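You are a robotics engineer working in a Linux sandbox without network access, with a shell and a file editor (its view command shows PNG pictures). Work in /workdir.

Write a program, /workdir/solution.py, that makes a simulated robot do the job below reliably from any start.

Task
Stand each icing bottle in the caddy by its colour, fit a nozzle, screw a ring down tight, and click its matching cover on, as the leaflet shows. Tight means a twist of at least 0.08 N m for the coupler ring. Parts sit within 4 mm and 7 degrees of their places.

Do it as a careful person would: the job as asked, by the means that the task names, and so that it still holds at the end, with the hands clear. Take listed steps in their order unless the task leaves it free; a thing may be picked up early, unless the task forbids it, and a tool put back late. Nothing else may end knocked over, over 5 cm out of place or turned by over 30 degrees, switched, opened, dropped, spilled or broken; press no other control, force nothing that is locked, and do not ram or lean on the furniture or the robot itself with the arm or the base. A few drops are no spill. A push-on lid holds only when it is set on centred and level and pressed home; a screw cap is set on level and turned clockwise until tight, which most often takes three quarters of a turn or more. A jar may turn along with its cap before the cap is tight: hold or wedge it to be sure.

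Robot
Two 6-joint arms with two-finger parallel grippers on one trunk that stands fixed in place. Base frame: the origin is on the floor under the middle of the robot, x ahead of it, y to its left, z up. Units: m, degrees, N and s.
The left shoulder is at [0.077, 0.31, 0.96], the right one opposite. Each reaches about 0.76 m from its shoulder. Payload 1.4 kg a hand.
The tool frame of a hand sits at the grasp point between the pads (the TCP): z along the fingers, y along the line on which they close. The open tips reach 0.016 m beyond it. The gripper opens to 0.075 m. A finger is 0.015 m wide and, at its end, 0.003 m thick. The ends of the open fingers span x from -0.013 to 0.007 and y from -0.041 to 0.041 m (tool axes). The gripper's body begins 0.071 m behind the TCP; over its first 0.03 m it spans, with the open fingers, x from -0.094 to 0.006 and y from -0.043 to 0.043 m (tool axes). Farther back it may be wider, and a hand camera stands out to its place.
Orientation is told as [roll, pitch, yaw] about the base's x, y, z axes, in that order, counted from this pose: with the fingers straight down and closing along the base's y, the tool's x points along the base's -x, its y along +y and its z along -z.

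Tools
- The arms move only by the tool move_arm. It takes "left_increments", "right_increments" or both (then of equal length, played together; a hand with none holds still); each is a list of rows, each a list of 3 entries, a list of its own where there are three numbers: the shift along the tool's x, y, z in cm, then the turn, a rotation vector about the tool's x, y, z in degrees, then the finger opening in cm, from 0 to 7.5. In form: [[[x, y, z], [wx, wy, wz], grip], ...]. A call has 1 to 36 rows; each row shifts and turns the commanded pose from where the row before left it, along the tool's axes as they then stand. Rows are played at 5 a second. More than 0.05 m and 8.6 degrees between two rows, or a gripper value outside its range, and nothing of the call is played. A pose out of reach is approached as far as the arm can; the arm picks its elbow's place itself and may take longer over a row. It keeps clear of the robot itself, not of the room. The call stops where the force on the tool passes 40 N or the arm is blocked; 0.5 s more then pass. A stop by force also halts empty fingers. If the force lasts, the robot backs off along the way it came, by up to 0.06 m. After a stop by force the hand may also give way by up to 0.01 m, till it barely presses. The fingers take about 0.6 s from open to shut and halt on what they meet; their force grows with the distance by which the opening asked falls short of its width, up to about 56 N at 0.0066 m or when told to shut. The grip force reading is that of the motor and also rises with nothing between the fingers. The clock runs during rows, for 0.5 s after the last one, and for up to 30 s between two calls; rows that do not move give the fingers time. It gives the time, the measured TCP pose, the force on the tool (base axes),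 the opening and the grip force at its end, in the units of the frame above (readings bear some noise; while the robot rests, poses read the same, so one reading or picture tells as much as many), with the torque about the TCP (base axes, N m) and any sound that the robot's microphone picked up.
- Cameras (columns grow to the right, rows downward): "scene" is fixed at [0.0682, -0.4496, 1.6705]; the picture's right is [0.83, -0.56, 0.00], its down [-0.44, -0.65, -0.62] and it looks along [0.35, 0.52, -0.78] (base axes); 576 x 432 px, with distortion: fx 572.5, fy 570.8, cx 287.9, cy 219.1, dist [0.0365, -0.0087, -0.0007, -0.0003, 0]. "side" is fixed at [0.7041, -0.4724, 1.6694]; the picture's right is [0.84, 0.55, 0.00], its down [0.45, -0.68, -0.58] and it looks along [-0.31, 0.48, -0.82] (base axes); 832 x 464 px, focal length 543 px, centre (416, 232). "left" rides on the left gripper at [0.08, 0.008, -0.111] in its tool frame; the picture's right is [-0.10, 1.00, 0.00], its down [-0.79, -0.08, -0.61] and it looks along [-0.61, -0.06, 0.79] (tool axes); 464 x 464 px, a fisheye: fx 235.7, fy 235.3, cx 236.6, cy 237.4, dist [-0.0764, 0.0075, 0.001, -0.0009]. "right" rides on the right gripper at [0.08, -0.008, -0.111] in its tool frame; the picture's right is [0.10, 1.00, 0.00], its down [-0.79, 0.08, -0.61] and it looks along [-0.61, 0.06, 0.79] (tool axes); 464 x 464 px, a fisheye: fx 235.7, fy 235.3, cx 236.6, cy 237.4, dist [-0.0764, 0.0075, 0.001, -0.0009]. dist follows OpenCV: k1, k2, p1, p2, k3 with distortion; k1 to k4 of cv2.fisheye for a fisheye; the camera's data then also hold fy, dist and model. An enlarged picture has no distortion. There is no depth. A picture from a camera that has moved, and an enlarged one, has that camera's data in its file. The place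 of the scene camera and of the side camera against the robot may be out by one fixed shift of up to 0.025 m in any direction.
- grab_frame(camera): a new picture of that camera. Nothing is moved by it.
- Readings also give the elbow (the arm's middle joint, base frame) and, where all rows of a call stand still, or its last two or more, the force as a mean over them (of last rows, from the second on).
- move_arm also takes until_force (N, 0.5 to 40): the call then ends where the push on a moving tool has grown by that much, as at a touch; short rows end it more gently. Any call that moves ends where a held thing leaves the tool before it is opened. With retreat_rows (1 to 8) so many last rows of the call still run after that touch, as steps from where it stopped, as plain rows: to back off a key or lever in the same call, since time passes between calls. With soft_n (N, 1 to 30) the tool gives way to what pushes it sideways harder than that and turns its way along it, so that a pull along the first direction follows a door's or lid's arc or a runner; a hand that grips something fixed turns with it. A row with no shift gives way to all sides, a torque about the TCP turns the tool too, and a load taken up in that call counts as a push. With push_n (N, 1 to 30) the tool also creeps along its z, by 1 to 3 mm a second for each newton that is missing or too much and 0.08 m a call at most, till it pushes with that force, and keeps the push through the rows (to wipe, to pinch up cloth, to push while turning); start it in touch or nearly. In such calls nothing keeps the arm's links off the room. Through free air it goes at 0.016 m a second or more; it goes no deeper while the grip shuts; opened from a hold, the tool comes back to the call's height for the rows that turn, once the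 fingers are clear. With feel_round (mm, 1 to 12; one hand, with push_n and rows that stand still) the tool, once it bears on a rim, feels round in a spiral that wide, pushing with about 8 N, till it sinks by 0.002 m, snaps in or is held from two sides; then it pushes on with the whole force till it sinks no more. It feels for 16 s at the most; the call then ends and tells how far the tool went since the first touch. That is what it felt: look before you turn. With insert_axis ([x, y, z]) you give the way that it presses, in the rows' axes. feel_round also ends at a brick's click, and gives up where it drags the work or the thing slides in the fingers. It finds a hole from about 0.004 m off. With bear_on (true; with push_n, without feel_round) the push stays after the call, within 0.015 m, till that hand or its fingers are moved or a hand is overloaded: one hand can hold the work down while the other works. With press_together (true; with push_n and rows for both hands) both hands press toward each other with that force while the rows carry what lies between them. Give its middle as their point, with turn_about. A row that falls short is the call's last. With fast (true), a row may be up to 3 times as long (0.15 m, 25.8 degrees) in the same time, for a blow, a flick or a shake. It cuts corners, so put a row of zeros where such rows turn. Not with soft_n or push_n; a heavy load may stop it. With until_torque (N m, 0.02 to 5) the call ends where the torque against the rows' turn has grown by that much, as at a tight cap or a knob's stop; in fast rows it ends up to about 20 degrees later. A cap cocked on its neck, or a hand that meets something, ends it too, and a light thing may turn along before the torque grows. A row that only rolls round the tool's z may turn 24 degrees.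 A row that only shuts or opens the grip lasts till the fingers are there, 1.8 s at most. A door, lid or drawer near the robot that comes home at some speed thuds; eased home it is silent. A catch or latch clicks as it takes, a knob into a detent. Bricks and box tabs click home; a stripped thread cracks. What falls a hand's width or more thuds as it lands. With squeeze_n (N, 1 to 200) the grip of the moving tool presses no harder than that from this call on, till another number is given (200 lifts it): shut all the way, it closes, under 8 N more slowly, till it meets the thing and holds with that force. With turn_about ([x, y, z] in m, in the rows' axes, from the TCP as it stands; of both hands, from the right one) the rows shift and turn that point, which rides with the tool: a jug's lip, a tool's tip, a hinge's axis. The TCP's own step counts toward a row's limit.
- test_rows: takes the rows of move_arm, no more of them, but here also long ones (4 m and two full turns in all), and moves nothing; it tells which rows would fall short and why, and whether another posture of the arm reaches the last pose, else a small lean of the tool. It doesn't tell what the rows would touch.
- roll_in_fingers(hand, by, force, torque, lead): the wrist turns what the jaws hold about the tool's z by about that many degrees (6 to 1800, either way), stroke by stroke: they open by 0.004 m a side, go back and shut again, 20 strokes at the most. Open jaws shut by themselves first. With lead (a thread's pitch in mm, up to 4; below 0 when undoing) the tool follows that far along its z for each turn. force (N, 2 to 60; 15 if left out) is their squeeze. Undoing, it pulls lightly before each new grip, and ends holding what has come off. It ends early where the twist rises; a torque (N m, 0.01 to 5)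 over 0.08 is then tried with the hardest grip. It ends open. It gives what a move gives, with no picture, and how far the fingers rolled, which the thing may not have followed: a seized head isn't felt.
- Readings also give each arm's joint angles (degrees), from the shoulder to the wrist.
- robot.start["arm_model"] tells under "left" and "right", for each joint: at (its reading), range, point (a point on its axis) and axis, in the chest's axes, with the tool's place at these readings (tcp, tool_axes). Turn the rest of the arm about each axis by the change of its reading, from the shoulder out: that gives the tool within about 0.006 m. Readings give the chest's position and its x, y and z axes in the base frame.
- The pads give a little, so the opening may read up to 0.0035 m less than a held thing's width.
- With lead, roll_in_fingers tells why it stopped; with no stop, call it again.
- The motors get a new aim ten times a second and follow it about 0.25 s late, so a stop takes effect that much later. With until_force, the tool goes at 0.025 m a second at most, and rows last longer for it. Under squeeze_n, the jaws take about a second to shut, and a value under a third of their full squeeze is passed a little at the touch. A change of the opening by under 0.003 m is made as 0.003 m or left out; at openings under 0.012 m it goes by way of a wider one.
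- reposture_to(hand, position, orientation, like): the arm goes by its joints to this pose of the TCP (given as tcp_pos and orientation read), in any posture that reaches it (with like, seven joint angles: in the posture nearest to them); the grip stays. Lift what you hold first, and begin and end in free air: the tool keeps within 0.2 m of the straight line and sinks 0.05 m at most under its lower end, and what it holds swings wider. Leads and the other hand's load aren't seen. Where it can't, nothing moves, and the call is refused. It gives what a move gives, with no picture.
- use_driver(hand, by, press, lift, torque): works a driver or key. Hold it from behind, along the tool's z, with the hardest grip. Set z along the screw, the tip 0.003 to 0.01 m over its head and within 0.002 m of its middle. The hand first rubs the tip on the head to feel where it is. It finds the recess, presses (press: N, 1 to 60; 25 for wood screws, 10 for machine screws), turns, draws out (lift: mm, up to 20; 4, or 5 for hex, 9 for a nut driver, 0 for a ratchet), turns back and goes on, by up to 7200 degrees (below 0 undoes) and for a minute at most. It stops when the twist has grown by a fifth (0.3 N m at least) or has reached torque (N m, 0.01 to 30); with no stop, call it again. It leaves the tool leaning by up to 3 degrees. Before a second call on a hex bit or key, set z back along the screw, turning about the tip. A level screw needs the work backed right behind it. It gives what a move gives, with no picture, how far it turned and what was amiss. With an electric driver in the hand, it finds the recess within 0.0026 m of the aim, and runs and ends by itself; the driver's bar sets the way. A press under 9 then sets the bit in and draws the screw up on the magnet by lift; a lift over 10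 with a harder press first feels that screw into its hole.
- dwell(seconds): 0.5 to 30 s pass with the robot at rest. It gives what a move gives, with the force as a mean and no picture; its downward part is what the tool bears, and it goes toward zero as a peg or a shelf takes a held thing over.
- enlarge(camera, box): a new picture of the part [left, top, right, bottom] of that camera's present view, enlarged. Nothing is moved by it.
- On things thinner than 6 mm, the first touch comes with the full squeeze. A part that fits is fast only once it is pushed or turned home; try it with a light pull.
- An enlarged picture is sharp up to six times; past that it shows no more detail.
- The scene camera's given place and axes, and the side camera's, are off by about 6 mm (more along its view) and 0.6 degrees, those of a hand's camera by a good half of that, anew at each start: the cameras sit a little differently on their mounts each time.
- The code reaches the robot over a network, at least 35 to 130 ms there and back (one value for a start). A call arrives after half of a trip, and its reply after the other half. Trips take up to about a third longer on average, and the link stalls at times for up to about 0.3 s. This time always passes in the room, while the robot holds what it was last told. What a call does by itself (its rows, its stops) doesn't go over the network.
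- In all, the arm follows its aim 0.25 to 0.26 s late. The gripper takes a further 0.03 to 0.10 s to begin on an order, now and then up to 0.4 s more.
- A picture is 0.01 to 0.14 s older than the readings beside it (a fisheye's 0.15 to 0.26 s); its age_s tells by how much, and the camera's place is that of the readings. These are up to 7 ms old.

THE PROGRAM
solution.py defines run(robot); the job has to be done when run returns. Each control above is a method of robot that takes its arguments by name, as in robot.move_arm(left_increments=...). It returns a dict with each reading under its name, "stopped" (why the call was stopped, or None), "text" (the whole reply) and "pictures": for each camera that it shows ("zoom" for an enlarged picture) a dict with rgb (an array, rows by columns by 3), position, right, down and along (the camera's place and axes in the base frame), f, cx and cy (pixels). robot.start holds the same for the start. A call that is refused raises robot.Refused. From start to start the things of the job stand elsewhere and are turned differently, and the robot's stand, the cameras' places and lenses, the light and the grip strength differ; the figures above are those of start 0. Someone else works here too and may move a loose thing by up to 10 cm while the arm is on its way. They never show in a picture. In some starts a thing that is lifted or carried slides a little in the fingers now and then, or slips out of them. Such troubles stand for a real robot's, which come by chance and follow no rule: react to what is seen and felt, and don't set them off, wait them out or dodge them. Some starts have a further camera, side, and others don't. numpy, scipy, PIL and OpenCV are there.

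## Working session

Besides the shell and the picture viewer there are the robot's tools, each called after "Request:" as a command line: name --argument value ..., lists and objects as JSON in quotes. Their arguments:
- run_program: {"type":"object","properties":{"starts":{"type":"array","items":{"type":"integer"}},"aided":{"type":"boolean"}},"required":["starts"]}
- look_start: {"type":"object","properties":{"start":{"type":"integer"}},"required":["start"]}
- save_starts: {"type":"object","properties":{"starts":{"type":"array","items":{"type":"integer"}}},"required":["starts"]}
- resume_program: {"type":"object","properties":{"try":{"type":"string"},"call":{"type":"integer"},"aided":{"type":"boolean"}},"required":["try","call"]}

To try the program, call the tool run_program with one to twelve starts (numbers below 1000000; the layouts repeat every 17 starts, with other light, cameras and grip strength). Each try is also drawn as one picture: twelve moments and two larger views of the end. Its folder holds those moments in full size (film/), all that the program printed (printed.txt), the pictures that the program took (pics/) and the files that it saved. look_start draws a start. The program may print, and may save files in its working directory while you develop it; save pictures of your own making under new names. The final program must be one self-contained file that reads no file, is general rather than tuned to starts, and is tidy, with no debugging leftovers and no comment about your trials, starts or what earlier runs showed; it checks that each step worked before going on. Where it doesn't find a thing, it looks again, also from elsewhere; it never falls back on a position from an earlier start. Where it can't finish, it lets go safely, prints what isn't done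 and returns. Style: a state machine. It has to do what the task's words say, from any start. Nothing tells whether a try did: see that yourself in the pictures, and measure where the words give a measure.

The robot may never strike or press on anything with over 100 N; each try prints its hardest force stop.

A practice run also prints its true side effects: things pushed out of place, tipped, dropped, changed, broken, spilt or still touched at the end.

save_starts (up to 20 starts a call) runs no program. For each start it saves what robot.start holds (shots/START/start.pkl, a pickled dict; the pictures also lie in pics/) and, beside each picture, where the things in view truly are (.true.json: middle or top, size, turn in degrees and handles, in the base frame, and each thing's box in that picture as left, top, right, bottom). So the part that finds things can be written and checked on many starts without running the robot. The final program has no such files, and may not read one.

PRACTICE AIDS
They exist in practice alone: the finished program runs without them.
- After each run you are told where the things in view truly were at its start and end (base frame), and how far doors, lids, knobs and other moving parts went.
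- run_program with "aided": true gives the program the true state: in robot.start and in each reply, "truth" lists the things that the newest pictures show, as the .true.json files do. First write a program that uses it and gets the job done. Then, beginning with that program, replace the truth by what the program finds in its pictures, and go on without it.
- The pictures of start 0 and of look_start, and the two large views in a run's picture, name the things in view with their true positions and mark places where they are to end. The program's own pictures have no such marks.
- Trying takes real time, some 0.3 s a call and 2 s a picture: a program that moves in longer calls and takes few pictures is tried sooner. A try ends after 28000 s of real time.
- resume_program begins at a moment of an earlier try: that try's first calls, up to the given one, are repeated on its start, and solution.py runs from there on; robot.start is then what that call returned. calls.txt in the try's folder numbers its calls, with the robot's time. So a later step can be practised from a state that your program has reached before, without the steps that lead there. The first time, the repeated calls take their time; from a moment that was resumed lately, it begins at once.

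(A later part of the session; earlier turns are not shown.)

```bash
cd /workdir && cat src/e_world.py src/f_plan.py
```

```text
# ---------------------------------------------------------------- the things on the table

class Part:
    """How one kind of part is handled, in mm and N.

    seat: its foot's height on what carries it; entry: how far above that it first meets it; pinch: the height
    at which it is held; width: its width there.
    """

    def __init__(self, seat, entry, pinch, width, squeeze, colours):
        self.seat, self.entry, self.pinch, self.width = np.array([seat, entry, pinch, width]) * MM
        self.squeeze, self.colours = squeeze, colours
        self.opening = self.width + 15 * MM


PARTS = {BOTTLE: Part(seat=8, entry=20, pinch=50, width=38, squeeze=15, colours=range(4)),
         NOZZLE: Part(seat=84, entry=10, pinch=7, width=17, squeeze=8, colours=range(OTHER + 1)),
         RING: Part(seat=80, entry=36, pinch=8.5, width=29, squeeze=15, colours=[PALE]),
         COVER: Part(seat=105, entry=11, pinch=11.5, width=17, squeeze=25, colours=range(4))}
SEEN, HIDDEN, MISSING = "seen", "hidden", "missing"


class World:
    """The things, kept up to date from the hand cameras."""

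    CELL = 0.01
    IN_HAND = np.array([0.7 * MM, 0.3 * MM, 0.7 * MM, 0.8 * DEG, 1.2 * DEG, 0.8 * DEG])
    SLIDE = np.array([4 * MM, 0.3 * MM, 4 * MM, 2 * DEG, 8 * DEG, 2 * DEG])

    def __init__(self, robot):
        self.link, self.belief = Link(robot), Belief()
        self.arms = self.left, self.right = [Arm(self.link, self.belief, side) for side in ("left", "right")]
        self.caddy, self.leaflet = Thing(self.belief, CADDY), Thing(self.belief, LEAFLET)
        self.parts = [Thing(self.belief, shape, k if shape in (BOTTLE, COVER) else None)
                      for shape in PARTS for k in range(4)]
        self.things = [self.caddy, self.leaflet] + self.parts
        xs, ys = (np.arange(low, high, self.CELL) for low, high in WORK_AREA.T)
        self.cells = mesh(xs, ys, [TABLE_Z]).reshape(len(xs), len(ys), 3)
        self.wood = np.zeros(self.cells.shape[:2], bool)
        self.placed = set()

    def known(self):
        return [thing for thing in self.things if thing.known]

    def unfound(self):
        return [thing for thing in self.things if thing.anchor is None]

    def view(self, arm, picture, skip=None):
        blockers = [(Fingers(arm.opening), arm.pose)]
        blockers += [(thing.shape, thing.pose) for thing in self.known() if thing is not skip]
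        return View(picture, arm.camera, blockers)

    # ---- following known things

    @staticmethod
    def floor(view, shape, centre):
        """What even a perfect fit leaves in doubt."""
        sight, pixel = centre - view.camera.p, view.pixel_size(centre)
        floor = np.diag(np.repeat([0.04 * MM + 0.15 * pixel, 0.1 * DEG + 0.2 * pixel / shape.span], 3) ** 2)
        floor[:3, :3] += np.outer(sight, sight) * (0.002 + 0.2 * pixel / shape.span) ** 2
        return floor

    def slack(self, thing):
        """How far the thing may have been nudged without having gone elsewhere."""
        if thing.in_hand:
            return self.SLIDE
        if thing.holder:
            return sigmas(2, 1.5, 3, 0)
        return sigmas(6, 0.5, 0.2, 0 if thing.shape in PARTS else 3)

    def see(self, arm, picture, thing, guess=None):
        """Fits the thing to the picture and learns from it. Tells if it is SEEN, HIDDEN or MISSING."""
        shape, pose, centre = thing.shape, thing.pose, thing.middle
        view = self.view(arm, picture, thing)
        if view.pixel_size(centre) > shape.finest:
            return HIDDEN
        H = thing.sensitivity(centre) - arm.camera_sensitivity(centre)
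        floor = self.floor(view, shape, centre)
        spread = H @ self.belief.P @ H.T + floor
        fit = view.fit(shape, pose, spread, guess)
        if fit is None or fit.share < 0.2:
            return HIDDEN
        if fit.quality < 0.88 and not guess:
            slack = H[:, thing.where] @ thing.root(self.slack(thing))
            loose = view.fit(shape, pose, spread + slack @ slack.T)
            if loose and loose.quality > max(shape.least + 0.05, fit.quality + 0.12):
                thing.loosen(self.slack(thing))
                fit = loose
        if fit.quality < shape.least or not self.colour_fits(view, thing, fit.pose):
            return MISSING if fit.share > 0.55 else HIDDEN
        self.belief.update(H, fit, floor)
        return SEEN

    @staticmethod
    def colour_fits(view, thing, pose):
        return thing.colour is None or view.colour_of(thing.shape, pose) not in set(range(4)) - {thing.colour}

    def see_fingers(self, arm, picture):
        view, fingers, tool = View(picture, arm.camera), Fingers(arm.opening), arm.pose
        H = arm.sensitivity(tool.p) - arm.camera_sensitivity(tool.p)
        floor = self.floor(view, fingers, tool.p)
        fit = view.fit(fingers, tool, H @ self.belief.P @ H.T + floor)
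        if fit and fit.quality > 0.6:
            self.belief.update(H, fit, floor)

    def see_all(self, arm, picture):
        """Follows every known thing that the picture shows, and tells how each fared."""
        camera = arm.camera
        things = [t for t in self.known() if picture.shows(picture.project(camera.local(t.middle)), -60)]
        return {thing: self.see(arm, picture, thing) for thing in sorted(things, key=lambda t: not t.in_hand)}

    # ---- finding things

    def take_in(self, arm, picture):
        """Learns all that the picture shows: known things, moved or new ones, and the bare table."""
        if picture.lens and not any(part.holder is arm for part in self.parts):
            self.see_fingers(arm, picture)
        if not self.oriented(arm, picture):
            return
        outcomes = self.see_all(arm, picture)
        for thing, outcome in outcomes.items():
            if outcome == MISSING and not thing.holder and thing is not self.leaflet:
                thing.lose()
        if picture.lens:
            self.find_furniture(arm, picture)
        if self.caddy.known:
            for shape in (BOTTLE, RING, COVER, NOZZLE):
                self.find_parts(arm, picture, shape)
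            view = self.view(arm, picture)
            near = np.linalg.norm(self.cells - view.camera.p, axis=-1) < 0.6
            self.wood |= near & (view.class_at(self.cells) == WOOD)

    def oriented(self, arm, picture):
        """Whether the arm's camera is placed well enough to follow things; the caddy gives its first bearings."""
        if arm not in self.placed and picture.lens:
            view = View(picture, arm.camera, [(Fingers(arm.opening), arm.pose)])
            for fit in self.trial_fits(arm, view, CADDY, sweep_caddy(view), sigmas(4, 1, 0.5, 3))[:1]:
                if fit.quality > CADDY.least + 0.15:
                    if self.caddy.known:
                        self.caddy.loosen(sigmas(1, 0, 0, 0.2))
                        self.see(arm, picture, self.caddy, guess=fit.pose)
                    self.placed.add(arm)
        return arm in self.placed

    def trial_fits(self, arm, view, shape, poses, doubt):
        """Fits at these poses, the best first; the camera's own doubt counts too."""
        fits = []
        for pose in poses:
            centre = pose.apply(shape.middle)
            H = arm.camera_sensitivity(centre)
            fits.append(view.fit(shape, pose, H @ self.belief.P @ H.T + np.diag(doubt**2)))
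        return sorted((fit for fit in fits if fit and fit.share > 0.5), key=lambda fit: -fit.quality)

    def adopt(self, arm, picture, thing, pose, doubt):
        """Takes the thing to be where the picture shows it, standing level at that pose's height."""
        thing.put(pose, doubt)
        if self.see(arm, picture, thing, guess=pose) != SEEN:
            thing.anchor = None

    @staticmethod
    def grounded(view, shape, pose, height):
        """The level pose at that height which looks the same from the camera."""
        centre, eye = pose.apply(shape.middle), view.camera.p
        centre = eye + (centre - eye) * (height + shape.middle[2] - eye[2]) / (centre - eye)[2]
        return Pose(centre - shape.middle, rot(heading(pose.R[:, 0]) * UP))

    def find_furniture(self, arm, picture):
        for thing in (self.caddy, self.leaflet):
            if not thing.known and (thing is self.caddy or self.caddy.known):
                view, shape = self.view(arm, picture), thing.shape
                poses = sweep_caddy(view) if shape is CADDY else sweep_leaflet(view, self.caddy.pose)
                for fit in self.trial_fits(arm, view, shape, poses, sigmas(4, 1, 0.5, 3))[:1]:
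                    if fit.quality > shape.least + 0.1:
                        pose = self.grounded(view, shape, fit.pose, TABLE_Z)
                        self.adopt(arm, picture, thing, pose, sigmas(25, 0.3, 0.1, 5))

    def find_parts(self, arm, picture, shape):
        wanted = [thing for thing in self.unfound() if thing.shape is shape]
        if not wanted or (picture.lens and shape is not BOTTLE):
            return
        view = self.view(arm, picture)
        poses = sweep_part(view, shape, [Pose(UP * (TABLE_Z + TRAY_Z) / 2)], PARTS[shape].colours)
        for fit in self.trial_fits(arm, view, shape, poses, sigmas(2, 2, 0.5, 0)):
            colour = view.colour_of(shape, fit.pose)
            takers = [thing for thing in wanted if thing.anchor is None and thing.colour in (None, colour)]
            pose = self.grounded(view, shape, fit.pose, self.ground_under(view, shape, fit.pose))
            if takers and fit.quality > shape.least + 0.05 and self.room_for(shape, pose):
                self.adopt(arm, picture, takers[0], pose, sigmas(12, 1.0, 0.3, 0))

    @staticmethod
    def ground_under(view, shape, pose):
        """The height of the table or of the tray, by the colour round the part's foot."""
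        around = Edges.circle(pose.p, shape.radius + 5 * MM, ANY, 4 * MM).points
        return TABLE_Z if (view.class_at(around) == WOOD).mean() > 0.35 else TRAY_Z

    def room_for(self, shape, pose):
        middle = pose.apply(shape.middle)[None]
        return all(t.shape.distance(t.pose.local(middle))[0] > shape.radius - 4 * MM for t in self.known())

    def small_parts_hint(self, arm, picture):
        """Where a whole picture seems to show rings, or None."""
        view = self.view(arm, picture)
        poses = sweep_part(view, RING, [Pose(UP * TRAY_Z)], [PALE])
        fits = self.trial_fits(arm, view, RING, poses, sigmas(2, 2, 0.5, 0))
        feet = [fit.pose.p for fit in fits if fit.quality > RING.least]
        return np.median(feet[:4], 0) if feet else None

    def near_table(self, point):
        """Whether the table is known to reach near that point, or might for all that is known."""
        cells = self.cells[self.wood] if self.wood.any() else self.cells.reshape(-1, 3)
        return (np.linalg.norm(cells - point, axis=1) < 0.12).sum() > 15

    def free_spots(self):
        """Places on the bare table, away from its edges and from all things."""
        inland = cv2.distanceTransform(np.pad(self.wood, 1).astype(np.uint8), cv2.DIST_L2, 5)[1:-1, 1:-1]
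        spots = self.cells[::2, ::2][inland[::2, ::2] * self.CELL > 0.045]
        for thing in self.known():
            if not thing.in_hand:
                spots = spots[thing.shape.distance(thing.pose.local(spots)) > 0.05]
        return spots


# ---------------------------------------------------------------- choosing arms, grasps and routes

TRAVEL_Z = 0.912


def hand_points(opening):
    """Points over the hand in the tool frame, and the room that each needs."""
    half, balls = opening / MM / 2, []
    for z in np.arange(16, -57, -6):
        thick = np.interp(z, [-56, -30, -10, 0, 16], [26, 15.7, 7.5, 5.7, 3])
        back = min(-7, -8 - 0.92 * (12 - z))
        for x, y in ((6, 0), (6, thick), (back, 2), ((6 + back) / 2, 1 + thick / 2)):
            balls += [(x, half + y, z, 0), (x, -half - y, z, 0)]
    balls += [(x, y, z, 10) for x, y, z in mesh(np.linspace(-85, -3, 6), np.linspace(-34, 34, 5), [-76, -95])]
    balls += [(80, 0, -111, 24), (55, 0, -118, 16), (30, 0, -125, 16)]
    balls += [(-44, 0, -131, 45), (-83, 8, -166, 45), (-46, -9, -240, 45)]
    balls = np.array(balls) * MM
    return balls[:, :3], balls[:, 3] + 1.5 * MM + 0.035 * np.linalg.norm(balls[:, :3] - PINCH, axis=1)


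def hold_for(shape, tilt):
    """The pose, in the tool frame, of an upright part that is held with the hand tilted."""
    height = max(PARTS[shape].pinch, (2.5 + 4 * np.cos(tilt) + 7 * abs(np.sin(tilt))) * MM)
    return hand_at(UP * height, attitude(0, tilt)).inverse()


def squared(hold):
    """The same hold, with the round part spun so that its y lies along the closing line."""
    x = unit(np.cross([0, 1, 0], hold.axis))
    return Pose(hold.p, np.c_[x, np.cross(hold.axis, x), hold.axis])


class Site:
    """Where a part's foot is to be taken from or set down, and how far it rises straight from there."""

    def __init__(self, shape, foot, rise):
        self.shape, self.foot, self.rise = shape, foot, rise

    def tool(self, hold, yaw):
        return Pose(self.foot.p, turn_onto(UP, self.foot.axis) @ rot(yaw * UP)) @ squared(hold).inverse()

    def standoff(self, hold, yaw):
        """The hand drawn back along its fingers till they are clear of the part."""
        back = self.shape.height - PARTS[self.shape].pinch + 16 * MM
        return self.tool(hold, yaw) @ Pose([0, 0, -back])


class Grasp:
    def __init__(self, arm, hold, yaw, score):
        self.arm, self.hold, self.yaw, self.score = arm, hold, yaw, score


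class Planner:
    """Rates hand poses against the arms' reach and the things as they stand now."""

    TILTS = np.array([16, 8, 24, 0, 31, 37, 42, -9]) * DEG
    SWINGS = np.array([0, 15, -15, 30, -30, 45, -45, 60, -60, 80, -80]) * DEG
    LEAST_MARGIN = 3.5 * DEG

    def __init__(self, world):
        self.world, self.rated = world, {}
        self.solids = [(thing.shape, thing.pose) for thing in world.known() if not thing.in_hand]

    def clearance(self, tool, hand, site=None):
        """The least spare room round the hand. Parts stacked at the site may be touched."""
        points, room = tool.apply(hand[0]), hand[1]
        least = (points[:, 2] - room - TRAY_Z - 5 * MM)[room > 3 * MM].min()
        for shape, pose in self.solids:
            local = pose.local(points)
            near = np.linalg.norm(local - shape.middle, axis=1) < shape.span + room + 0.015
            if shape in PARTS and site and np.linalg.norm((pose.p - site.foot.p)[:2]) < 0.012:
                continue
            near |= shape is LEAFLET
            if near.any():
                least = min(least, (shape.distance(local[near]) - room[near]).min())
        return least

    def rate(self, arm, site, poses, hand):
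        """A score of up to 2 for these poses, or None if one of them won't do."""
        margin = room = 1.0
        for pose in poses:
            margin = min(margin, arm.margin(pose))
            if margin < self.LEAST_MARGIN:
                return None
        for pose in poses + [poses[0].nudged(poses[0].twist_to(poses[-1]) / 2)]:
            room = min(room, self.clearance(pose, hand, site))
            if room < 0:
                return None
        return min(margin / (14 * DEG), 1) + min(room / (6 * MM), 1)

    def rate_yaw(self, arm, site, hold, yaw):
        tool = site.tool(hold, yaw)
        return self.rate(arm, site, [tool, tool.shifted(site.rise * UP), site.standoff(hold, yaw)],
                         hand_points(PARTS[site.shape].opening))

    def grasp(self, arm, site, hold):
        """The best way to have the part at the site with that hold, or None."""
        best = None
        if arm.range(site.foot.p) < 0.72:
            for swing in self.SWINGS:
                cost = 0.5 * abs(swing)
                if best and best.score > 2 - cost:
                    break
                yaw = arm.bearing(site.foot.p) + swing
                score = self.rate_yaw(arm, site, hold, yaw)
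                if score is not None and (best is None or score - cost > best.score):
                    best = Grasp(arm, hold, yaw, score - cost)
        return best

    def grasps(self, site):
        """The best grasp at the site for each arm and tilt that has one."""
        if site not in self.rated:
            found = {(arm, tilt): self.grasp(arm, site, hold_for(site.shape, tilt))
                     for arm in self.world.arms for tilt in self.TILTS}
            self.rated[site] = {key: grasp for key, grasp in found.items() if grasp}
        return self.rated[site]

    def direct(self, source, target):
        """The grasp at the source that also serves best at the target, with its score for both; or None."""
        options = []
        for (arm, tilt), there in self.grasps(target).items():
            here = self.grasps(source).get((arm, tilt))
            if here:
                score = min(here.score, there.score) + 0.1 * (here.score + there.score) - 0.7 * abs(tilt - 15 * DEG)
                options.append(Grasp(arm, here.hold, here.yaw, score))
        return max(options, key=lambda grasp: grasp.score, default=None)

    def relay(self, source, target):
        """A grasp at the source, and a free spot from which the part can be taken anew for the target."""
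        firsts, seconds = (sorted(self.grasps(site).values(), key=lambda g: -g.score) for site in (source, target))
        spots = self.world.free_spots()
        options = []
        for first in firsts[:4]:
            for second in seconds[:4]:
                misfit = sum(self.range_misfit(grasp, spots) for grasp in (first, second))
                misfit += 0.1 * np.linalg.norm(spots - source.foot.p, axis=1)
                for spot in spots[np.argsort(misfit)[:12:3]]:
                    site = Site(source.shape, Pose(spot), 0.02)
                    legs = [self.grasp(grasp.arm, site, grasp.hold) for grasp in (first, second)]
                    if all(legs):
                        options.append((min(grasp.score for grasp in legs + [first, second]), first, site))
                        break
            if options and max(option[0] for option in options) > 1.3:
                break
        return max(options, key=lambda option: option[0], default=(0, None, None))[1:]

    @staticmethod
    def range_misfit(grasp, spots):
        """How far the spots lie from the range that suits the grasp's tilt."""
        tilt = np.arctan2(-grasp.hold.axis[0], -grasp.hold.axis[2])
        ranges = np.linalg.norm((spots - grasp.arm.chain.base)[:, :2], axis=1)
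        return np.maximum(np.abs(ranges - 0.33 - 0.22 * tilt) - 0.05, 0)

    def resting_place(self, arm, part):
        """A free spot at which the arm can stand the part that it holds, or None."""
        spots = self.world.free_spots()
        misfit = self.range_misfit(Grasp(arm, part.own, 0, 0), spots)
        for spot in spots[np.argsort(misfit + 0.1 * np.linalg.norm(spots - part.pose.p, axis=1))[:60:3]]:
            site = Site(part.shape, Pose(spot), 0.02)
            if self.grasp(arm, site, part.own):
                return site
        return None

    def stroke(self, site):
        """The grasp, at its stroke's middle, that turns a ring farthest at a time, and half that stroke."""
        step, options = 7.5 * DEG, []
        hand = hand_points(PARTS[RING].opening)
        for (arm, tilt), grasp in self.grasps(site).items():
            ends = []
            for way in (step, -step):
                yaw = grasp.yaw
                while abs(yaw + way - grasp.yaw) < 62 * DEG and self.rate(
                        arm, site, [site.tool(grasp.hold, yaw + way)], hand):
                    yaw += way
                ends.append(yaw)
            score = min(ends[0] - ends[1], 100 * DEG) + 0.3 * grasp.score - 0.8 * abs(tilt - 10 * DEG)
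            options.append((score, grasp, *ends))
        return max(options, key=lambda option: option[0], default=(0, None, 0, 0))[1:]

    # ---- routes

    @staticmethod
    def within_reach(arm, pose):
        """The pose, tilted about the pinch as little as it takes to be in reach; or None."""
        pinch = pose.apply(PINCH)
        outwards = np.cross(flat(arm.bearing(pinch)), UP)
        for tilt in (0, 5, -5, 10, -10, 16, -16, 22, -22, 30, -30, 38):
            tilted = pose.turned(tilt * DEG * outwards, pinch)
            if arm.margin(tilted) > 2.5 * DEG:
                return tilted
        return None

    @staticmethod
    def arc(arm, start, goal, pull):
        """Poses that swing the hand round the arm's post from start to goal, drawn in by pull on the way."""
        (a, b), base = (pose.apply(PINCH) for pose in (start, goal)), arm.chain.base
        sweep = wrap(arm.bearing(b) - arm.bearing(a))
        twist = rotvec(rot(-sweep * UP) @ goal.R @ start.R.T)
        count = int(max(np.linalg.norm(b - a) / 0.06, np.linalg.norm(twist) / (16 * DEG))) + 1
        poses = []
        for share in np.arange(1, count + 1) / count:
            radius = arm.range(a) + share * (arm.range(b) - arm.range(a)) - pull * np.sin(np.pi * share)
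            pinch = base * [1, 1, 0] + radius * flat(arm.bearing(a) + share * sweep)
            pinch[2] = a[2] + share * (b[2] - a[2])
            poses.append(hand_at(pinch, rot(share * sweep * UP) @ rot(share * twist) @ start.R))
        return poses

    def route(self, arm, goal):
        """Poses that lift the hand to travelling height and bring it over the goal."""
        hand = hand_points(arm.grip)
        for part in self.world.parts:
            if part.holder is arm:
                rims = [Edges.circle(UP * z, r, ANY, 0.01).points for r, z in part.shape.outline]
                skin = part.own.apply(np.vstack(rims))
                hand = np.vstack([hand[0], skin]), np.r_[hand[1], np.full(len(skin), 3 * MM)]
        for extra, pull in ((0, 0), (0, 0.06), (0.025, 0.03), (0.025, 0.12), (0.06, 0.08)):
            start, end = (pose.shifted(UP * max(TRAVEL_Z + extra - pose.apply(PINCH)[2], 0))
                          for pose in (arm.pose, goal))
            climb = start.p - arm.pose.p
            lift = [arm.pose.shifted(share * climb) for share in (0.35, 0.7, 1.0) if climb[2] > 0.004]
            poses = [self.within_reach(arm, pose) for pose in lift + self.arc(arm, start, end, pull)]
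            if all(poses) and all(self.clearance(pose, hand) > 0 for pose in poses[len(lift):]):
                return poses
        raise Trouble(f"there is no clear way for the {arm.side} arm")
```

```bash
cd /workdir && cat src/g_job.py
```

```text
# ---------------------------------------------------------------- the job

class Job:
    """The state machine. Each state is a method that does one step, checks it and returns the next state."""

    PARKS = {"left": [0.25, 0.46, 0.96], "right": [0.25, -0.46, 0.96]}
    OUTLOOKS = (("left", [0.30, 0.33, 0.95], 0, 22), ("left", [0.38, 0.18, 0.96], -10, 30),
                ("right", [0.33, -0.20, 0.95], 15, 24))
    PITCH, THREAD = 2.5 * MM, 900 * DEG
    RING_DOWN = 74 * MM
    MOST_TRIES, MOST_TROUBLES, MOST_SEARCHES = 6, 45, 3

    def __init__(self, robot):
        self.world = World(robot)
        self.arm = self.part = self.grasp = self.spot = self.step = None
        self.parked, self.tries, self.searches, self.turned = set(), Counter(), Counter(), Counter()
        self.troubles, self.hint = 0, None

    def run(self):
        state = self.survey
        while state:
            try:
                state = state()
            except Trouble as trouble:
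                print(f"{state.__name__}: {trouble}")
                self.troubles += 1
                self.tries[self.step] += 1
                state = self.recover if self.troubles < self.MOST_TROUBLES else self.finish

    # ---- what stands where

    def seated(self, shape, colour):
        """The part of that shape that sits on the stack of that colour, or None."""
        if shape is BOTTLE:
            return next((t for t in self.world.parts if t.holder is self.world.caddy and t.colour == colour), None)
        bottle = self.seated(BOTTLE, colour)
        return next((t for t in self.world.parts if bottle and t.holder is bottle and t.shape is shape), None)

    def done(self, shape, colour):
        part = self.seated(shape, colour)
        return part is not None and (part.fast or shape in (BOTTLE, NOZZLE))

    def open_steps(self):
        """The steps of the leaflet's earliest stage that are still to be done and can be."""
        colours = range(4)
        for shape in PARTS:
            steps = [(shape, c) for c in colours if not self.done(shape, c) and self.tries[shape, c] < self.MOST_TRIES]
            if steps:
                return steps
            colours = [c for c in colours if self.done(shape, c)]
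        return []

    def seat_of(self, shape, colour):
        """What carries the part of that step, and the part's place on it."""
        if shape is BOTTLE:
            return self.world.caddy, Pose([CADDY.HOLES[colour], 0, CADDY.FLOOR])
        return self.seated(BOTTLE, colour), Pose(UP * PARTS[shape].seat)

    def seat_site(self, shape, colour):
        carrier, place = self.seat_of(shape, colour)
        if not carrier.known:
            raise Trouble("the caddy is not where it was")
        return Site(shape, carrier.pose @ place, PARTS[shape].entry + 12 * MM)

    def destination(self):
        return self.spot or self.seat_site(*self.step)

    @staticmethod
    def site_of(part):
        if not part.known:
            raise Trouble(f"the {part} is not where it was")
        return Site(part.shape, part.pose, 0.022)

    # ---- moving and looking

    def travel(self, arm, goal):
        """Takes one arm over the goal at travelling height, with the other one out of its way."""
        for other in self.world.arms:
            if other is not arm:
                self.park(other)
        self.parked.discard(arm)
        self.arm = arm
        arm.go(*Planner(self.world).route(arm, goal), rest=1)

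    def park(self, arm):
        if arm not in self.parked:
            arm.go(*Planner(self.world).route(arm, hand_at(self.PARKS[arm.side], attitude(0, 8 * DEG))))
            self.parked.add(arm)

    def overlook(self, point):
        """Puts the nearer hand's camera where it sees that point well."""
        arm = min(self.world.arms, key=lambda arm: arm.range(point) + (0 if arm is self.arm else 0.08))
        reach, yaw = np.clip(arm.range(point) - 0.09, 0.19, 0.46), arm.bearing(point)
        pinch = np.r_[(arm.chain.base + reach * flat(yaw))[:2], TRAVEL_Z + 0.01]
        arm.grip = 0.075
        self.travel(arm, hand_at(pinch, attitude(yaw, np.interp(reach, [0.19, 0.3, 0.46], [5, 22, 30]) * DEG)))
        return arm

    def look(self, point, radius, *needed):
        """An enlarged picture round the point, which has to show the needed things."""
        outcomes = self.world.see_all(self.arm, self.arm.photograph(point, radius))
        for thing in needed:
            if outcomes.get(thing) != SEEN:
                raise Trouble(f"the {thing} is not seen where it should be")
        return outcomes

    def glide(self, pose_at, start, end, step=4 * MM, true_to=None):
        """Moves through pose_at(gap) in small steps. Returns the gap that is left if something is in the way."""
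        arm = self.arm
        for gap in np.linspace(start, end, int(np.ceil((start - end) / step - 0.01)) + 1)[1:]:
            if not arm.go(pose_at(gap), step=0.006):
                return (arm.pose.p - pose_at(0).p) @ unit(pose_at(1).p - pose_at(0).p)
        for _ in range(3 if true_to else 0):
            miss = arm.pose.apply(PINCH) - pose_at(end).apply(PINCH)
            if np.linalg.norm(miss * [1, 1, 0.6]) < true_to or not arm.go(pose_at(end)):
                break
        return None

    def holds(self, part):
        return abs(self.arm.opening - PARTS[part.shape].width + 1.2 * MM) < 3.6 * MM

    def check_hold(self):
        if not self.holds(self.part):
            raise Trouble(f"the {self.part} is not between the fingers")

    # ---- states: finding things and choosing the next step

    def survey(self):
        world = self.world
        for side, pinch, yaw, tilt in self.OUTLOOKS:
            arm = getattr(world, side)
            arm.grip = 0.075
            self.travel(arm, hand_at(pinch, attitude(yaw * DEG, tilt * DEG)))
            picture = arm.photograph()
            world.take_in(arm, picture)
        self.hint = world.small_parts_hint(arm, picture)
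        return self.choose

    def likely_place(self, thing):
        """Where to begin looking: where the thing was last, or among its like."""
        if thing.last_place is not None:
            return thing.last_place
        small = thing.shape in (NOZZLE, RING, COVER)
        alike = [t.pose.p for t in self.world.known() if (t.shape in (NOZZLE, RING, COVER)) == small]
        if alike:
            return np.mean(alike, 0)
        return self.hint if small and self.hint is not None else WORK_AREA.mean(0) * [1, 0]

    def sought(self):
        return [thing for thing in self.world.unfound() if self.searches[thing] < self.MOST_SEARCHES]

    def search(self):
        """Looks the table over, patch by patch, outwards from where the thing is likely to be."""
        world, thing = self.world, self.sought()[0]
        self.searches[thing] += 1
        centre = np.r_[self.likely_place(thing)[:2], TRAY_Z]
        shifts = mesh(np.arange(-4, 5), np.arange(-8, 9), [0]) * 0.14 @ rot(self.searches[thing] * 0.5 * UP)
        patches = [centre + shift for shift in sorted(shifts, key=np.linalg.norm)]
        for patch in filter(world.near_table, patches):
            arm = self.overlook(patch)
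            world.take_in(arm, arm.photograph())
            if thing.shape in (NOZZLE, RING, COVER):
                world.take_in(arm, arm.photograph(patch, 0.125))
            if thing.anchor is not None:
                self.searches[thing] = 0
                break
        return self.choose

    def choose(self):
        self.step = self.part = self.spot = None
        if self.sought():
            return self.search
        steps = self.open_steps()
        if not steps or not self.world.caddy.known:
            return self.finish
        for self.step in steps:
            self.part = self.seated(*self.step)
            if self.part:
                return self.screw if self.part.shape is RING else self.press_on_top
        planner, right = Planner(self.world), self.world.right
        targets = {step: self.seat_site(*step) for step in steps}
        sources = {t: self.site_of(t) for t in self.world.known() if t.shape is steps[0][0] and not t.holder}
        pairs = [(step, part) for step in steps for part in sources if part.colour in (None, step[1])]
        pairs.sort(key=lambda pair: (self.tries[pair[0]], -right.range(targets[pair[0]].foot.p),
                                     -right.range(pair[1].pose.p)))
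        for self.step, self.part in pairs:
            self.grasp = planner.direct(sources[self.part], targets[self.step])
            if self.grasp:
                return self.fetch
        for self.step, self.part in pairs:
            self.grasp, self.spot = planner.relay(sources[self.part], targets[self.step])
            if self.grasp:
                return self.fetch
        self.step, self.part = steps[0], None
        raise Trouble(f"there is no way to bring a {steps[0][0].name} to its place")

    # ---- states: bringing a part

    def reach_for(self):
        """Brings the open fingers round the part, looking three times on the way."""
        part, grasp, world = self.part, self.grasp, self.world
        arm, shape, planned = grasp.arm, part.shape, part.pose.p
        arm.grip = PARTS[shape].opening
        self.travel(arm, self.site_of(part).standoff(grasp.hold, grasp.yaw))
        whole = shape is BOTTLE or part.holder
        world.take_in(arm, arm.photograph() if whole else arm.photograph(part.middle, 0.075))
        site = self.site_of(part)
        if np.linalg.norm(site.foot.p - planned) > 0.02 or not Planner(world).rate_yaw(arm, site, grasp.hold, grasp.yaw):
            raise Trouble(f"things have moved round the {part}")
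        if not arm.go(site.standoff(grasp.hold, grasp.yaw), step=0.02, rest=1):
            raise Trouble(f"something is in the way over the {part}")

        def pose_at(gap):
            return self.site_of(part).tool(grasp.hold, grasp.yaw) @ Pose([0, 0, -gap])

        radius, gap = min(shape.span + 0.02, 0.06), np.linalg.norm(arm.pose.p - pose_at(0).p)
        self.look(part.middle, radius, part)
        left = self.glide(pose_at, gap, 5 * MM, step=9 * MM)
        if left is None:
            self.look(part.middle, radius, part)
            left = self.glide(pose_at, 5 * MM, 0, step=3 * MM, true_to=0.9 * MM)
        if left is not None:
            raise Trouble(f"the fingers are held up at the {part}")

    def fetch(self):
        self.reach_for()
        arm, part = self.arm, self.part
        hold = squared(arm.pose.inverse() @ part.pose)
        arm.set_grip(0, squeeze_n=PARTS[part.shape].squeeze)
        self.check_hold()
        centred = Pose(hold.p * [1, 0, 1], turn_onto(hold.axis, hold.axis * [1, 0, 1]) @ hold.R)
        part.put(centred, self.world.IN_HAND, arm)
        arm.go(arm.pose.shifted(UP * 0.022), step=0.008, rest=1)
        self.check_hold()
        self.look(part.middle, min(part.shape.span + 0.012, 0.06), part)
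        return self.carry

    def carry(self):
        arm, part, site = self.arm, self.part, self.destination()
        self.grasp = Planner(self.world).grasp(arm, site, part.own)
        if self.grasp is None:
            self.spot = Planner(self.world).resting_place(arm, part)
            if self.spot is None:
                raise Trouble(f"the {part} cannot be set down as it is held")
            return self.carry
        self.travel(arm, site.tool(part.own, self.grasp.yaw).shifted(site.rise * UP))
        self.check_hold()
        self.world.take_in(arm, arm.photograph())
        moved = np.linalg.norm(self.destination().foot.p - site.foot.p) > 0.015
        if moved or not Planner(self.world).rate_yaw(arm, self.destination(), part.own, self.grasp.yaw):
            raise Trouble(f"things have moved where the {part} is to go")
        return self.lower

    def lower(self):
        """Lines the held part up with its place by sight and lowers it till it rests there."""
        arm, part = self.arm, self.part
        entry, needed = 0, [part]
        if not self.spot:
            entry, needed = PARTS[part.shape].entry, [part, self.seat_of(*self.step)[0]]

        def pose_at(gap):
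            return self.destination().tool(part.own, self.grasp.yaw).shifted(gap * UP)

        gap, left = entry + 12 * MM, None
        if not arm.go(pose_at(gap + 3 * MM), pose_at(gap), step=0.015, rest=1):
            raise Trouble(f"something is in the way under the {part}")
        for stop in [entry + 3 * MM] + [16 * MM] * int(entry > 30 * MM) + [-1 * MM]:
            self.check_hold()
            low, high = self.destination().foot.p - UP * 0.02, part.pose.apply(UP * min(part.shape.height, 0.06))
            self.look((low + high) / 2, np.linalg.norm(high - low) / 2 + 0.022, *needed)
            needed = needed[:1]
            if gap < entry + 5 * MM and gap > entry:
                left = self.glide(pose_at, gap, gap - 1.5 * MM, true_to=0.6 * MM)
                gap -= 1.5 * MM
            left = self.glide(pose_at, gap, stop, step=3.5 * MM) if left is None else left
            gap = stop
            if left is not None:
                break
        if left is not None and left > 3 * MM:
            raise Trouble(f"the {part} is held up {left / MM:.0f} mm over its place")
        return self.press if part.shape is COVER and not self.spot else self.release

    def release(self):
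        arm, part, site = self.arm, self.part, self.destination()
        hold = part.own
        arm.set_grip(PARTS[part.shape].opening)
        if self.spot:
            part.put(site.foot, sigmas(2.5, 0.5, 0.5, 0))
        else:
            carrier, place = self.seat_of(*self.step)
            self.world.caddy.loosen(sigmas(0.7, 0, 0, 0.3))
            carrier.loosen(sigmas(0.7, 0, 0.2, 0))
            part.put(place, sigmas(1.3, 1.5, 2.5, 0), carrier)
        arm.go(arm.pose @ Pose([0, 0, -0.006]), site.standoff(hold, self.grasp.yaw), step=0.012, rest=1)
        return self.inspect

    def inspect(self):
        """Checks that the part stands at its place."""
        part = self.part
        centre = part.middle if self.spot else part.pose.p + UP * (0.035 if part.shape is BOTTLE else -0.004)
        outcomes = self.look(centre, 0.062 if part.shape is BOTTLE else 0.045)
        if outcomes.get(part) != SEEN:
            part.lose()
            raise Trouble(f"the {part} is not seen where it was set down")
        if not self.spot:
            carrier, place = self.seat_of(*self.step)
            miss = part.own.p - place.p
            if np.linalg.norm(miss[:2]) > 3.2 * MM or abs(miss[2]) > 3 * MM or part.own.axis[2] < np.cos(5.5 * DEG):
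                part.fast = False
                part.put(part.pose, sigmas(1.5, 1.5, 2, 0))
                raise Trouble(f"the {part} does not sit right")
            part.put(Pose(np.r_[part.own.p[:2], place.p[2]]), sigmas(0.5, 0.3, 0.4, 0), carrier)
        return self.choose

    # ---- states: fastening

    def bear(self, rest, force, asked):
        """Presses down from that reading till the force is felt. Returns what had to be asked for."""
        arm = self.arm
        for _ in range(3):
            stop = arm.play([arm.pressing(rest, asked)], step=0.007, rest=1)
            if stop:
                raise Trouble(f"the {arm.side} arm stopped: {stop}")
            short = force - arm.value("force")[2]
            if short < 2.0:
                break
            asked += short
        return asked

    def press(self):
        """Pushes the held cover down, ever harder, till it clicks."""
        arm, link = self.arm, self.world.link
        rest, link.heard = arm.command, ""
        for asked in np.arange(8, 50, 4):
            stop = arm.play([arm.pressing(rest, asked)], step=0.004, rest=1)
            if stop or "snap" in link.heard or arm.value("force")[2] > 24:
                break
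        self.part.fast = "snap" in link.heard
        arm.play([rest], step=0.007, rest=1)
        return self.release

    def press_on_top(self):
        raise Trouble("not written yet")

    def swing(self, start, end):
        """True tool poses that turn the hand about the ring from one yaw to another."""
        site, count = self.site_of(self.part), int(abs(end - start) / (7.6 * DEG)) + 1
        return [site.tool(self.grasp.hold, yaw) for yaw in np.linspace(start, end, count + 1)[1:]]

    def twist(self, angle, force, asked, **options):
        """One stroke: grips the ring, bears down, turns it clockwise and lets go.

        Returns how far the hand turned, whether the torque stopped it, and the push that had to be asked for.
        """
        arm, ring = self.arm, self.part
        arm.set_grip(0, squeeze_n=200 if force > 15 else 28)
        self.check_hold()
        start, centre = arm.pose, ring.middle
        sink = min(self.PITCH * angle / (2 * np.pi), max(ring.own.p[2] - self.RING_DOWN, 0))
        shares = np.linspace(0, 1, int(angle / (7 * DEG)) + 2)
        path = arm.readings_for([start.turned(-s * angle * UP, centre).shifted(-s * sink * UP) for s in shares])
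        asked = self.bear(path[0], force, asked)
        stop = arm.play([arm.pressing(read, asked) for read in path[1:]], **options)
        if stop and "torque" not in stop:
            raise Trouble(f"the {arm.side} arm stopped: {stop}")
        turned = -rotvec(arm.pose.R @ start.R.T)[2]
        arm.play([arm.read if stop else path[-1]], step=0.009)
        arm.set_grip(PARTS[RING].width + 11 * MM)
        ring.anchor = ring.anchor.shifted(-UP * sink * turned / angle)
        ring.loosen(sigmas(0.05, 0.3, 0.1, 0))
        ring.holder.loosen(sigmas(0.6, 0, 0.1, 0))
        self.world.caddy.loosen(sigmas(0.5, 0, 0, 0.15))
        return turned, stop is not None, asked

    def screw(self):
        """Runs the ring down its thread, then turns it till it resists, bearing down so that the bottle stays."""
        ring = self.part
        self.grasp, first, last = Planner(self.world).stroke(self.site_of(ring))
        if self.grasp is None or first - last < 14 * DEG:
            raise Trouble("no hand can turn the ring")
        self.reach_for()
        arm, yaw, asked, stops, strokes = self.arm, self.grasp.yaw, {}, 0, 0
        while stops < 3:
            if self.turned[ring] > 2.2 * self.THREAD:
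                self.turned[ring] = self.THREAD
                raise Trouble("the ring does not come tight")
            arm.go(*self.swing(yaw, first))
            if strokes % 2:
                self.look(ring.pose.p, 0.04)
            self.glide(lambda gap: self.site_of(ring).tool(self.grasp.hold, first), 0, 0, true_to=1.0 * MM)
            force, options = 12, {}
            if self.turned[ring] > self.THREAD - 70 * DEG:
                force, options = 23, {"until_torque": 0.12 if stops < 2 else 0.26}
            angle = first - last if stops < 2 else min(first - last, 45 * DEG)
            turned, stopped, asked[force] = self.twist(angle, force, asked.get(force, force), **options)
            stops = stops + 1 if stopped or stops == 2 else 0
            self.turned[ring] += turned
            yaw, strokes = first - turned, strokes + 1
        arm.go(*self.swing(yaw, self.grasp.yaw))
        arm.grip = PARTS[RING].opening
        arm.go(self.site_of(ring).standoff(self.grasp.hold, self.grasp.yaw), step=0.012, rest=1)
        ring.loosen(sigmas(0.3, 1.5, 2, 0))
        self.look(ring.pose.p, 0.045, ring)
        if ring.own.p[2] > self.RING_DOWN + 2 * MM or ring.own.axis[2] < np.cos(5.5 * DEG):
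            raise Trouble("the ring resists before it is down")
        ring.fast = True
        return self.choose

    # ---- states: trouble and the end

    def recover(self):
        """Gets the hand out of whatever went wrong, with the part if it still has it."""
        arm, part = self.arm, self.part
        arm.play([arm.read], step=0.008)
        if part and part.holder is arm:
            if self.holds(part):
                part.loosen(self.world.SLIDE)
                if self.tries[self.step] >= self.MOST_TRIES - 2 and not self.spot:
                    self.spot = Planner(self.world).resting_place(arm, part)
                if self.tries[self.step] < self.MOST_TRIES + 2:
                    return self.carry
            part.lose()
        elif part and part.known and not part.holder:
            part.loosen(sigmas(2, 0.5, 0.5, 0))
        if arm.grip < 0.01:
            arm.set_grip(min(max(arm.opening + 15 * MM, 0.035), 0.075))
        return self.choose

    def finish(self):
        for arm in sorted(self.world.arms, key=lambda arm: arm is not self.arm):
            try:
                self.park(arm)
            except Trouble as trouble:
                print(f"finish: {trouble}")
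        undone = [f"{shape.name} of the {COLOUR_NAMES[c]} stack" for shape in PARTS for c in range(4)
                  if not self.done(shape, c)]
        print("Not done: " + ", ".join(undone) if undone else "All four bottles are fitted.")
        return None


def run(robot):
    Job(robot).run()
```

```bash
cd /workdir && cat dev/debug.py dev/stop.py dev/k1.py dev/l.sh dev/s.sh dev/r.py dev/build.py dev/m.py
```

```text
# ---- development hooks
import builtins, pickle, time, os
np.set_printoptions(precision=4, suppress=True, linewidth=200)
_LOG = open(os.environ.get('LOGTO', 'log.txt'), 'a')
_N = [0]; _REC = []; _TRUTH = [None]; _T0 = time.time()
def log(*a): builtins.print(*a, file=_LOG, flush=True)
def print(*a):
    log('PRINT', *a)
    if a[0].startswith(('All', 'Not')): builtins.print(*a)
def mm(v): return (np.asarray(v) * 1e3).round(1).tolist()
def dg(v): return (np.asarray(v) / DEG).round(1).tolist()
_call = Link.call
def _logged(self, control, **k):
    r = _call(self, control, **k); _N[0] += 1
    if control in ('grab_frame', 'enlarge'):
        _TRUTH[0] = r.get('truth'); return r
    for a in self.arms:
        if a.side + '_increments' in k or k.get('hand') == a.side:
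            extra = [l for l in r['text'].split('\n') if not l.startswith(('left_', 'right_', 'clock', 'chest', 'left joints', 'right joints'))]
            a._line = (f"#{_N[0]} t{r['clock']} {a.side[0]} n{len(k.get(a.side + '_increments', []))}", {x: y for x, y in k.items() if 'increments' not in x} or '', mm(a.pose.apply(PINCH)), 'F', r[a.side + '_force'], 'T', r[a.side + '_wrist_torque'], 'o', round(a.opening * 1e3, 1), r[a.side + '_gripper_force'], r['stopped'] or '', extra or '')
    return r
Link.call = _logged
_play = Arm.play
def _played(self, path, *a, **k):
    self._line = (); out = _play(self, path, *a, **k)
    log(*self._line, 'lag', mm(self.read.p - self.command.p))
    _REC.append((_N[0], self.side, self.q.copy(), self.command.p, self.command.R, self.read.p, self.read.R, self.value('force'), self.value('wrist_torque')))
    return out
Arm.play = _played
_update = Belief.update
def _updated(self, H, fit, floor): _update(self, H, fit, floor)
_fit = View.fit; _FITS = []
def _fitted(self, *a):
    f = _fit(self, *a); _FITS.append((self, f)); return f
View.fit = _fitted
_photo = Arm.photograph
def _photographed(self, *a):
    pic = _photo(self, *a); _flush(); pic.n = _N[0]; pic.draw = (255 * (pic.rgb[..., ::-1] / 255.) ** .7).astype(np.uint8).copy(); _PIC.append(pic); return pic
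Arm.photograph = _photographed
_PIC = []
def _flush():
    while _PIC:
        pic = _PIC.pop(); os.makedirs('dbg', exist_ok=True); cv2.imwrite(f'dbg/{pic.n:04d}.jpg', pic.draw[::-1, ::-1], [1, 90])
_see = World.see
def _seen(self, arm, picture, thing, **k):
    del _FITS[:]; out = _see(self, arm, picture, thing, **k)
    fits = [(v, f) for v, f in _FITS if f]
    if fits and hasattr(picture, 'draw'):
        v, f = fits[0]; best = max(fits, key=lambda x: x[1].quality)[1]
        if out != HIDDEN or thing.in_hand:
            p = thing.pose; e = ''
            if _TRUTH[0] and out == SEEN:
                c = [t for t in _TRUTH[0] if t['name'].endswith(thing.shape.name) or thing.shape is COVER and 'cover' in t['name']]
                c = [np.r_[t['centre'][:2], t['foot_top_z'][0]] - np.r_[thing.middle[:2], p.p[2]] for t in c]
                c = min(c, key=np.linalg.norm, default=None)
                if c is not None and np.linalg.norm(c) < .03: e = f'ERR{(-c * 1e3).round().astype(int).tolist()}'
            log(f"   see#{picture.n} {thing}{'*' if thing.in_hand else ''} q" + '/'.join(f'{x.quality:.2f}' for _, x in fits), f"sh{f.share:.2f} n{f.count} d", mm(f.twist[:3]), dg(np.linalg.norm(f.twist[3:])), 'own', mm(thing.own.p), 'lean', dg(angle_between(p.axis, UP)), e, '' if out == SEEN else out.upper())
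        for u in v.outline(thing.shape, (f if out == SEEN and len(fits) == 1 else best).pose, 5)[1]:
            x, y = np.round(u).astype(int); picture.draw[y, x] = {SEEN: (0, 255, 0), HIDDEN: (255, 255, 0), MISSING: (0, 0, 255)}[out]
    return out
World.see = _seen
def _wrap(name):
    inner = getattr(Job, name)
    def state(self):
        if os.environ.get('CK', '1') == '1' and name in ('choose', 'lower', 'screw', 'search', 'recover'): save(self, name)
        g = self.grasp
        log(f'== {name} real{time.time() - _T0:.0f}', self.step and (self.step[0].name, COLOUR_NAMES[self.step[1]]), self.part or '',
            (g.arm.side, 'tilt', dg(np.arctan2(-g.hold.axis[0], -g.hold.axis[2])), 'yaw', dg(g.yaw), round(float(g.score), 2)) if g and name in ('fetch', 'lower') else '', self.spot and ('SPOT', mm(self.spot.foot.p)) or '')
        if STOP(self, name): _flush(); pickle.dump(_REC, open('rec.pkl', 'wb')); return None
        try: return inner(self)
        except Trouble: raise
        except Exception:
            import traceback; log('CRASH', traceback.format_exc()); builtins.print('CRASH'); return None
        finally:
            _flush()
            if name == 'finish': pickle.dump(_REC, open('rec.pkl', 'wb'))
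    state.__name__ = name; setattr(Job, name, state)
for _n in ('survey', 'search', 'choose', 'fetch', 'carry', 'lower', 'release', 'inspect', 'press', 'press_on_top', 'screw', 'recover', 'finish', 'review', 'set_upright', 'unscrew'):
    if hasattr(Job, _n): _wrap(_n)
def STOP(job, name): return False
class _P(pickle.Pickler):
    def persistent_id(s, o):
        if isinstance(o, type) and globals().get(o.__name__) is o: return 'g:' + o.__name__
        if isinstance(o, (Lathe, Block)): return 'g:' + o.name.upper()
        if o is s.robot: return 'robot'
def save(job, name):
    os.makedirs('ck', exist_ok=True); link = job.world.link; state = link.state
    link.state = {k: v for k, v in state.items() if k != 'pictures'}
    for a in job.world.arms: a.lens.soft = a.lens.rgb = a.lens.classes = None
    with open(f'ck/{_N[0]:04d}_{name}.ck', 'wb') as f:
        p = _P(f); p.robot = link.robot; p.dump((job, _N[0]))
    link.state = state
def load(robot, path):
    class U(pickle.Unpickler):
        def persistent_load(s, i): return robot if i == 'robot' else globals()[i[2:]]
    job, _N[0] = U(open(path, 'rb')).load(); return job
def resume(robot, path):
    job = load(robot, path); job.survey = getattr(job, path.split('/')[-1][5:-3]); job.run()
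def STOP(job, name): return job.troubles > 4 or (name == 'fetch' and job.step[0] is RING and job.done(RING, 0) + job.done(RING, 1) + job.done(RING, 2) + job.done(RING, 3) >= 1)
import sys,glob,pickle
exec(open('/workdir/src/a_base.py').read())
np.set_printoptions(precision=2,suppress=True,linewidth=200)
import matplotlib;matplotlib.use('Agg');import matplotlib.pyplot as plt
def data(d):
    s=int(d.split('start')[1])%17;st=pickle.load(open(f'/workdir/shots/{s}/start.pkl','rb'));ch={k:Chain(st['arm_model'][k],np.array(st['chest position'])) for k in('left','right')}
    out=[]
    for n,side,q,cp,cR,rp,rR,F,T in pickle.load(open(d+'/rec.pkl','rb')):
        c=ch[side];qr=c.solve(Pose(rp,rR),q);qc=c.solve(Pose(cp,cR),q)
        if qc is None or qr is None: continue
        out.append((n,side,qr,qc,c.jacobian(qr,rp).T@np.r_[F,T],q))
    return out
if __name__=='__main__':
  fig,ax=plt.subplots(4,6,figsize=(18,11))
  for r,d in enumerate(sys.argv[1:3]):
    D=data(d);dq=np.array([b[2]-a[2] for a,b in zip(D,D[1:]) if a[1]==b[1]]);tau=np.array([b[4] for a,b in zip(D,D[1:]) if a[1]==b[1]]);lag=np.array([b[2]-b[3] for a,b in zip(D,D[1:]) if a[1]==b[1]])
    for j in range(6):
        ax[2*r,j].plot(np.arcsinh(dq[:,j]/DEG/.2),tau[:,j],'.',ms=3);ax[2*r,j].set_title(f'J{j} tau vs asinh(dq/.2deg)');ax[2*r,j].grid()
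        ax[2*r+1,j].plot(lag[:,j]/DEG,tau[:,j],'.',ms=3);ax[2*r+1,j].set_title('tau vs lag deg');ax[2*r+1,j].grid()
  plt.tight_layout();plt.savefig('/workdir/view/m.png',dpi=80)
#!/bin/bash
# l.sh start [batch]: compact log
d=$(ls -d /workdir/runs/${2:-*}_start$1 | tail -1); cat $d/log.txt | sed "s/, /,/g; s/'//g; s/  */ /g" | cut -c1-${W:-190}
#!/bin/bash
# s.sh batch : troubles with the call numbers
for d in /workdir/runs/$1_start*; do echo "## $(basename $d) $(grep -E '^#' $d/log.txt | tail -1 | cut -d' ' -f1,2) $(grep '^==' $d/log.txt | tail -1 | cut -d' ' -f3) searches $(grep -c '== search' $d/log.txt) miss $(grep -c MISSING $d/log.txt)"; awk '/^#/{n=$1} /^==/{s=$0} /PRINT|CRASH/{sub(/PRINT/,"");print "  ",n,$0}' $d/log.txt | cut -c1-${W:-150}; done
def sub(f,*pairs):
    p='/workdir/src/'+f if not f.startswith(('dev','/')) else f;s=open(p).read()
    for a,b in zip(pairs[::2],pairs[1::2]):
        assert s.count(a)==1,(s.count(a),a[:70]);s=s.replace(a,b)
    open(p,'w').write(s)
def cut(f,start,end,new):
    p='/workdir/src/'+f if not f.startswith(('dev','/')) else f;s=open(p).read();assert s.count(start)==1,(s.count(start),start)
    a=s.index(start);b=s.index(end,a+1) if end else len(s);open(p,'w').write(s[:a]+new+s[b:])
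#!/usr/bin/env python3
# build.py [extra files...]: src/*.py + extras -> solution.py
import glob,sys,os
os.chdir('/workdir')
s=''.join(open(f).read() for f in sorted(glob.glob('src/*.py'))+sys.argv[1:])
compile(s,'solution.py','exec');open('solution.py','w').write(s);print(len(s.splitlines()),'lines')
#!/usr/bin/env python3
# m.py cols scale files...  -> view/m.png
import sys,cv2,os
sys.path.insert(0,os.path.dirname(__file__))
from mont import mont
cols=int(sys.argv[1]);sc=float(sys.argv[2]);ims=[]
for f in sys.argv[3:]:
    i=cv2.imread(f)
    if sc!=1: i=cv2.resize(i,None,fx=sc,fy=sc,interpolation=cv2.INTER_AREA if sc<1 else cv2.INTER_CUBIC)
    if os.environ.get('G'): i=(255*(i/255.)**float(os.environ['G'])).astype('uint8')
    cv2.putText(i,os.path.basename(f)[:-4],(3,14),0,0.5,(0,255,255),1);ims.append(i)
cv2.imwrite('/workdir/view/m.png',mont(ims,cols))
```

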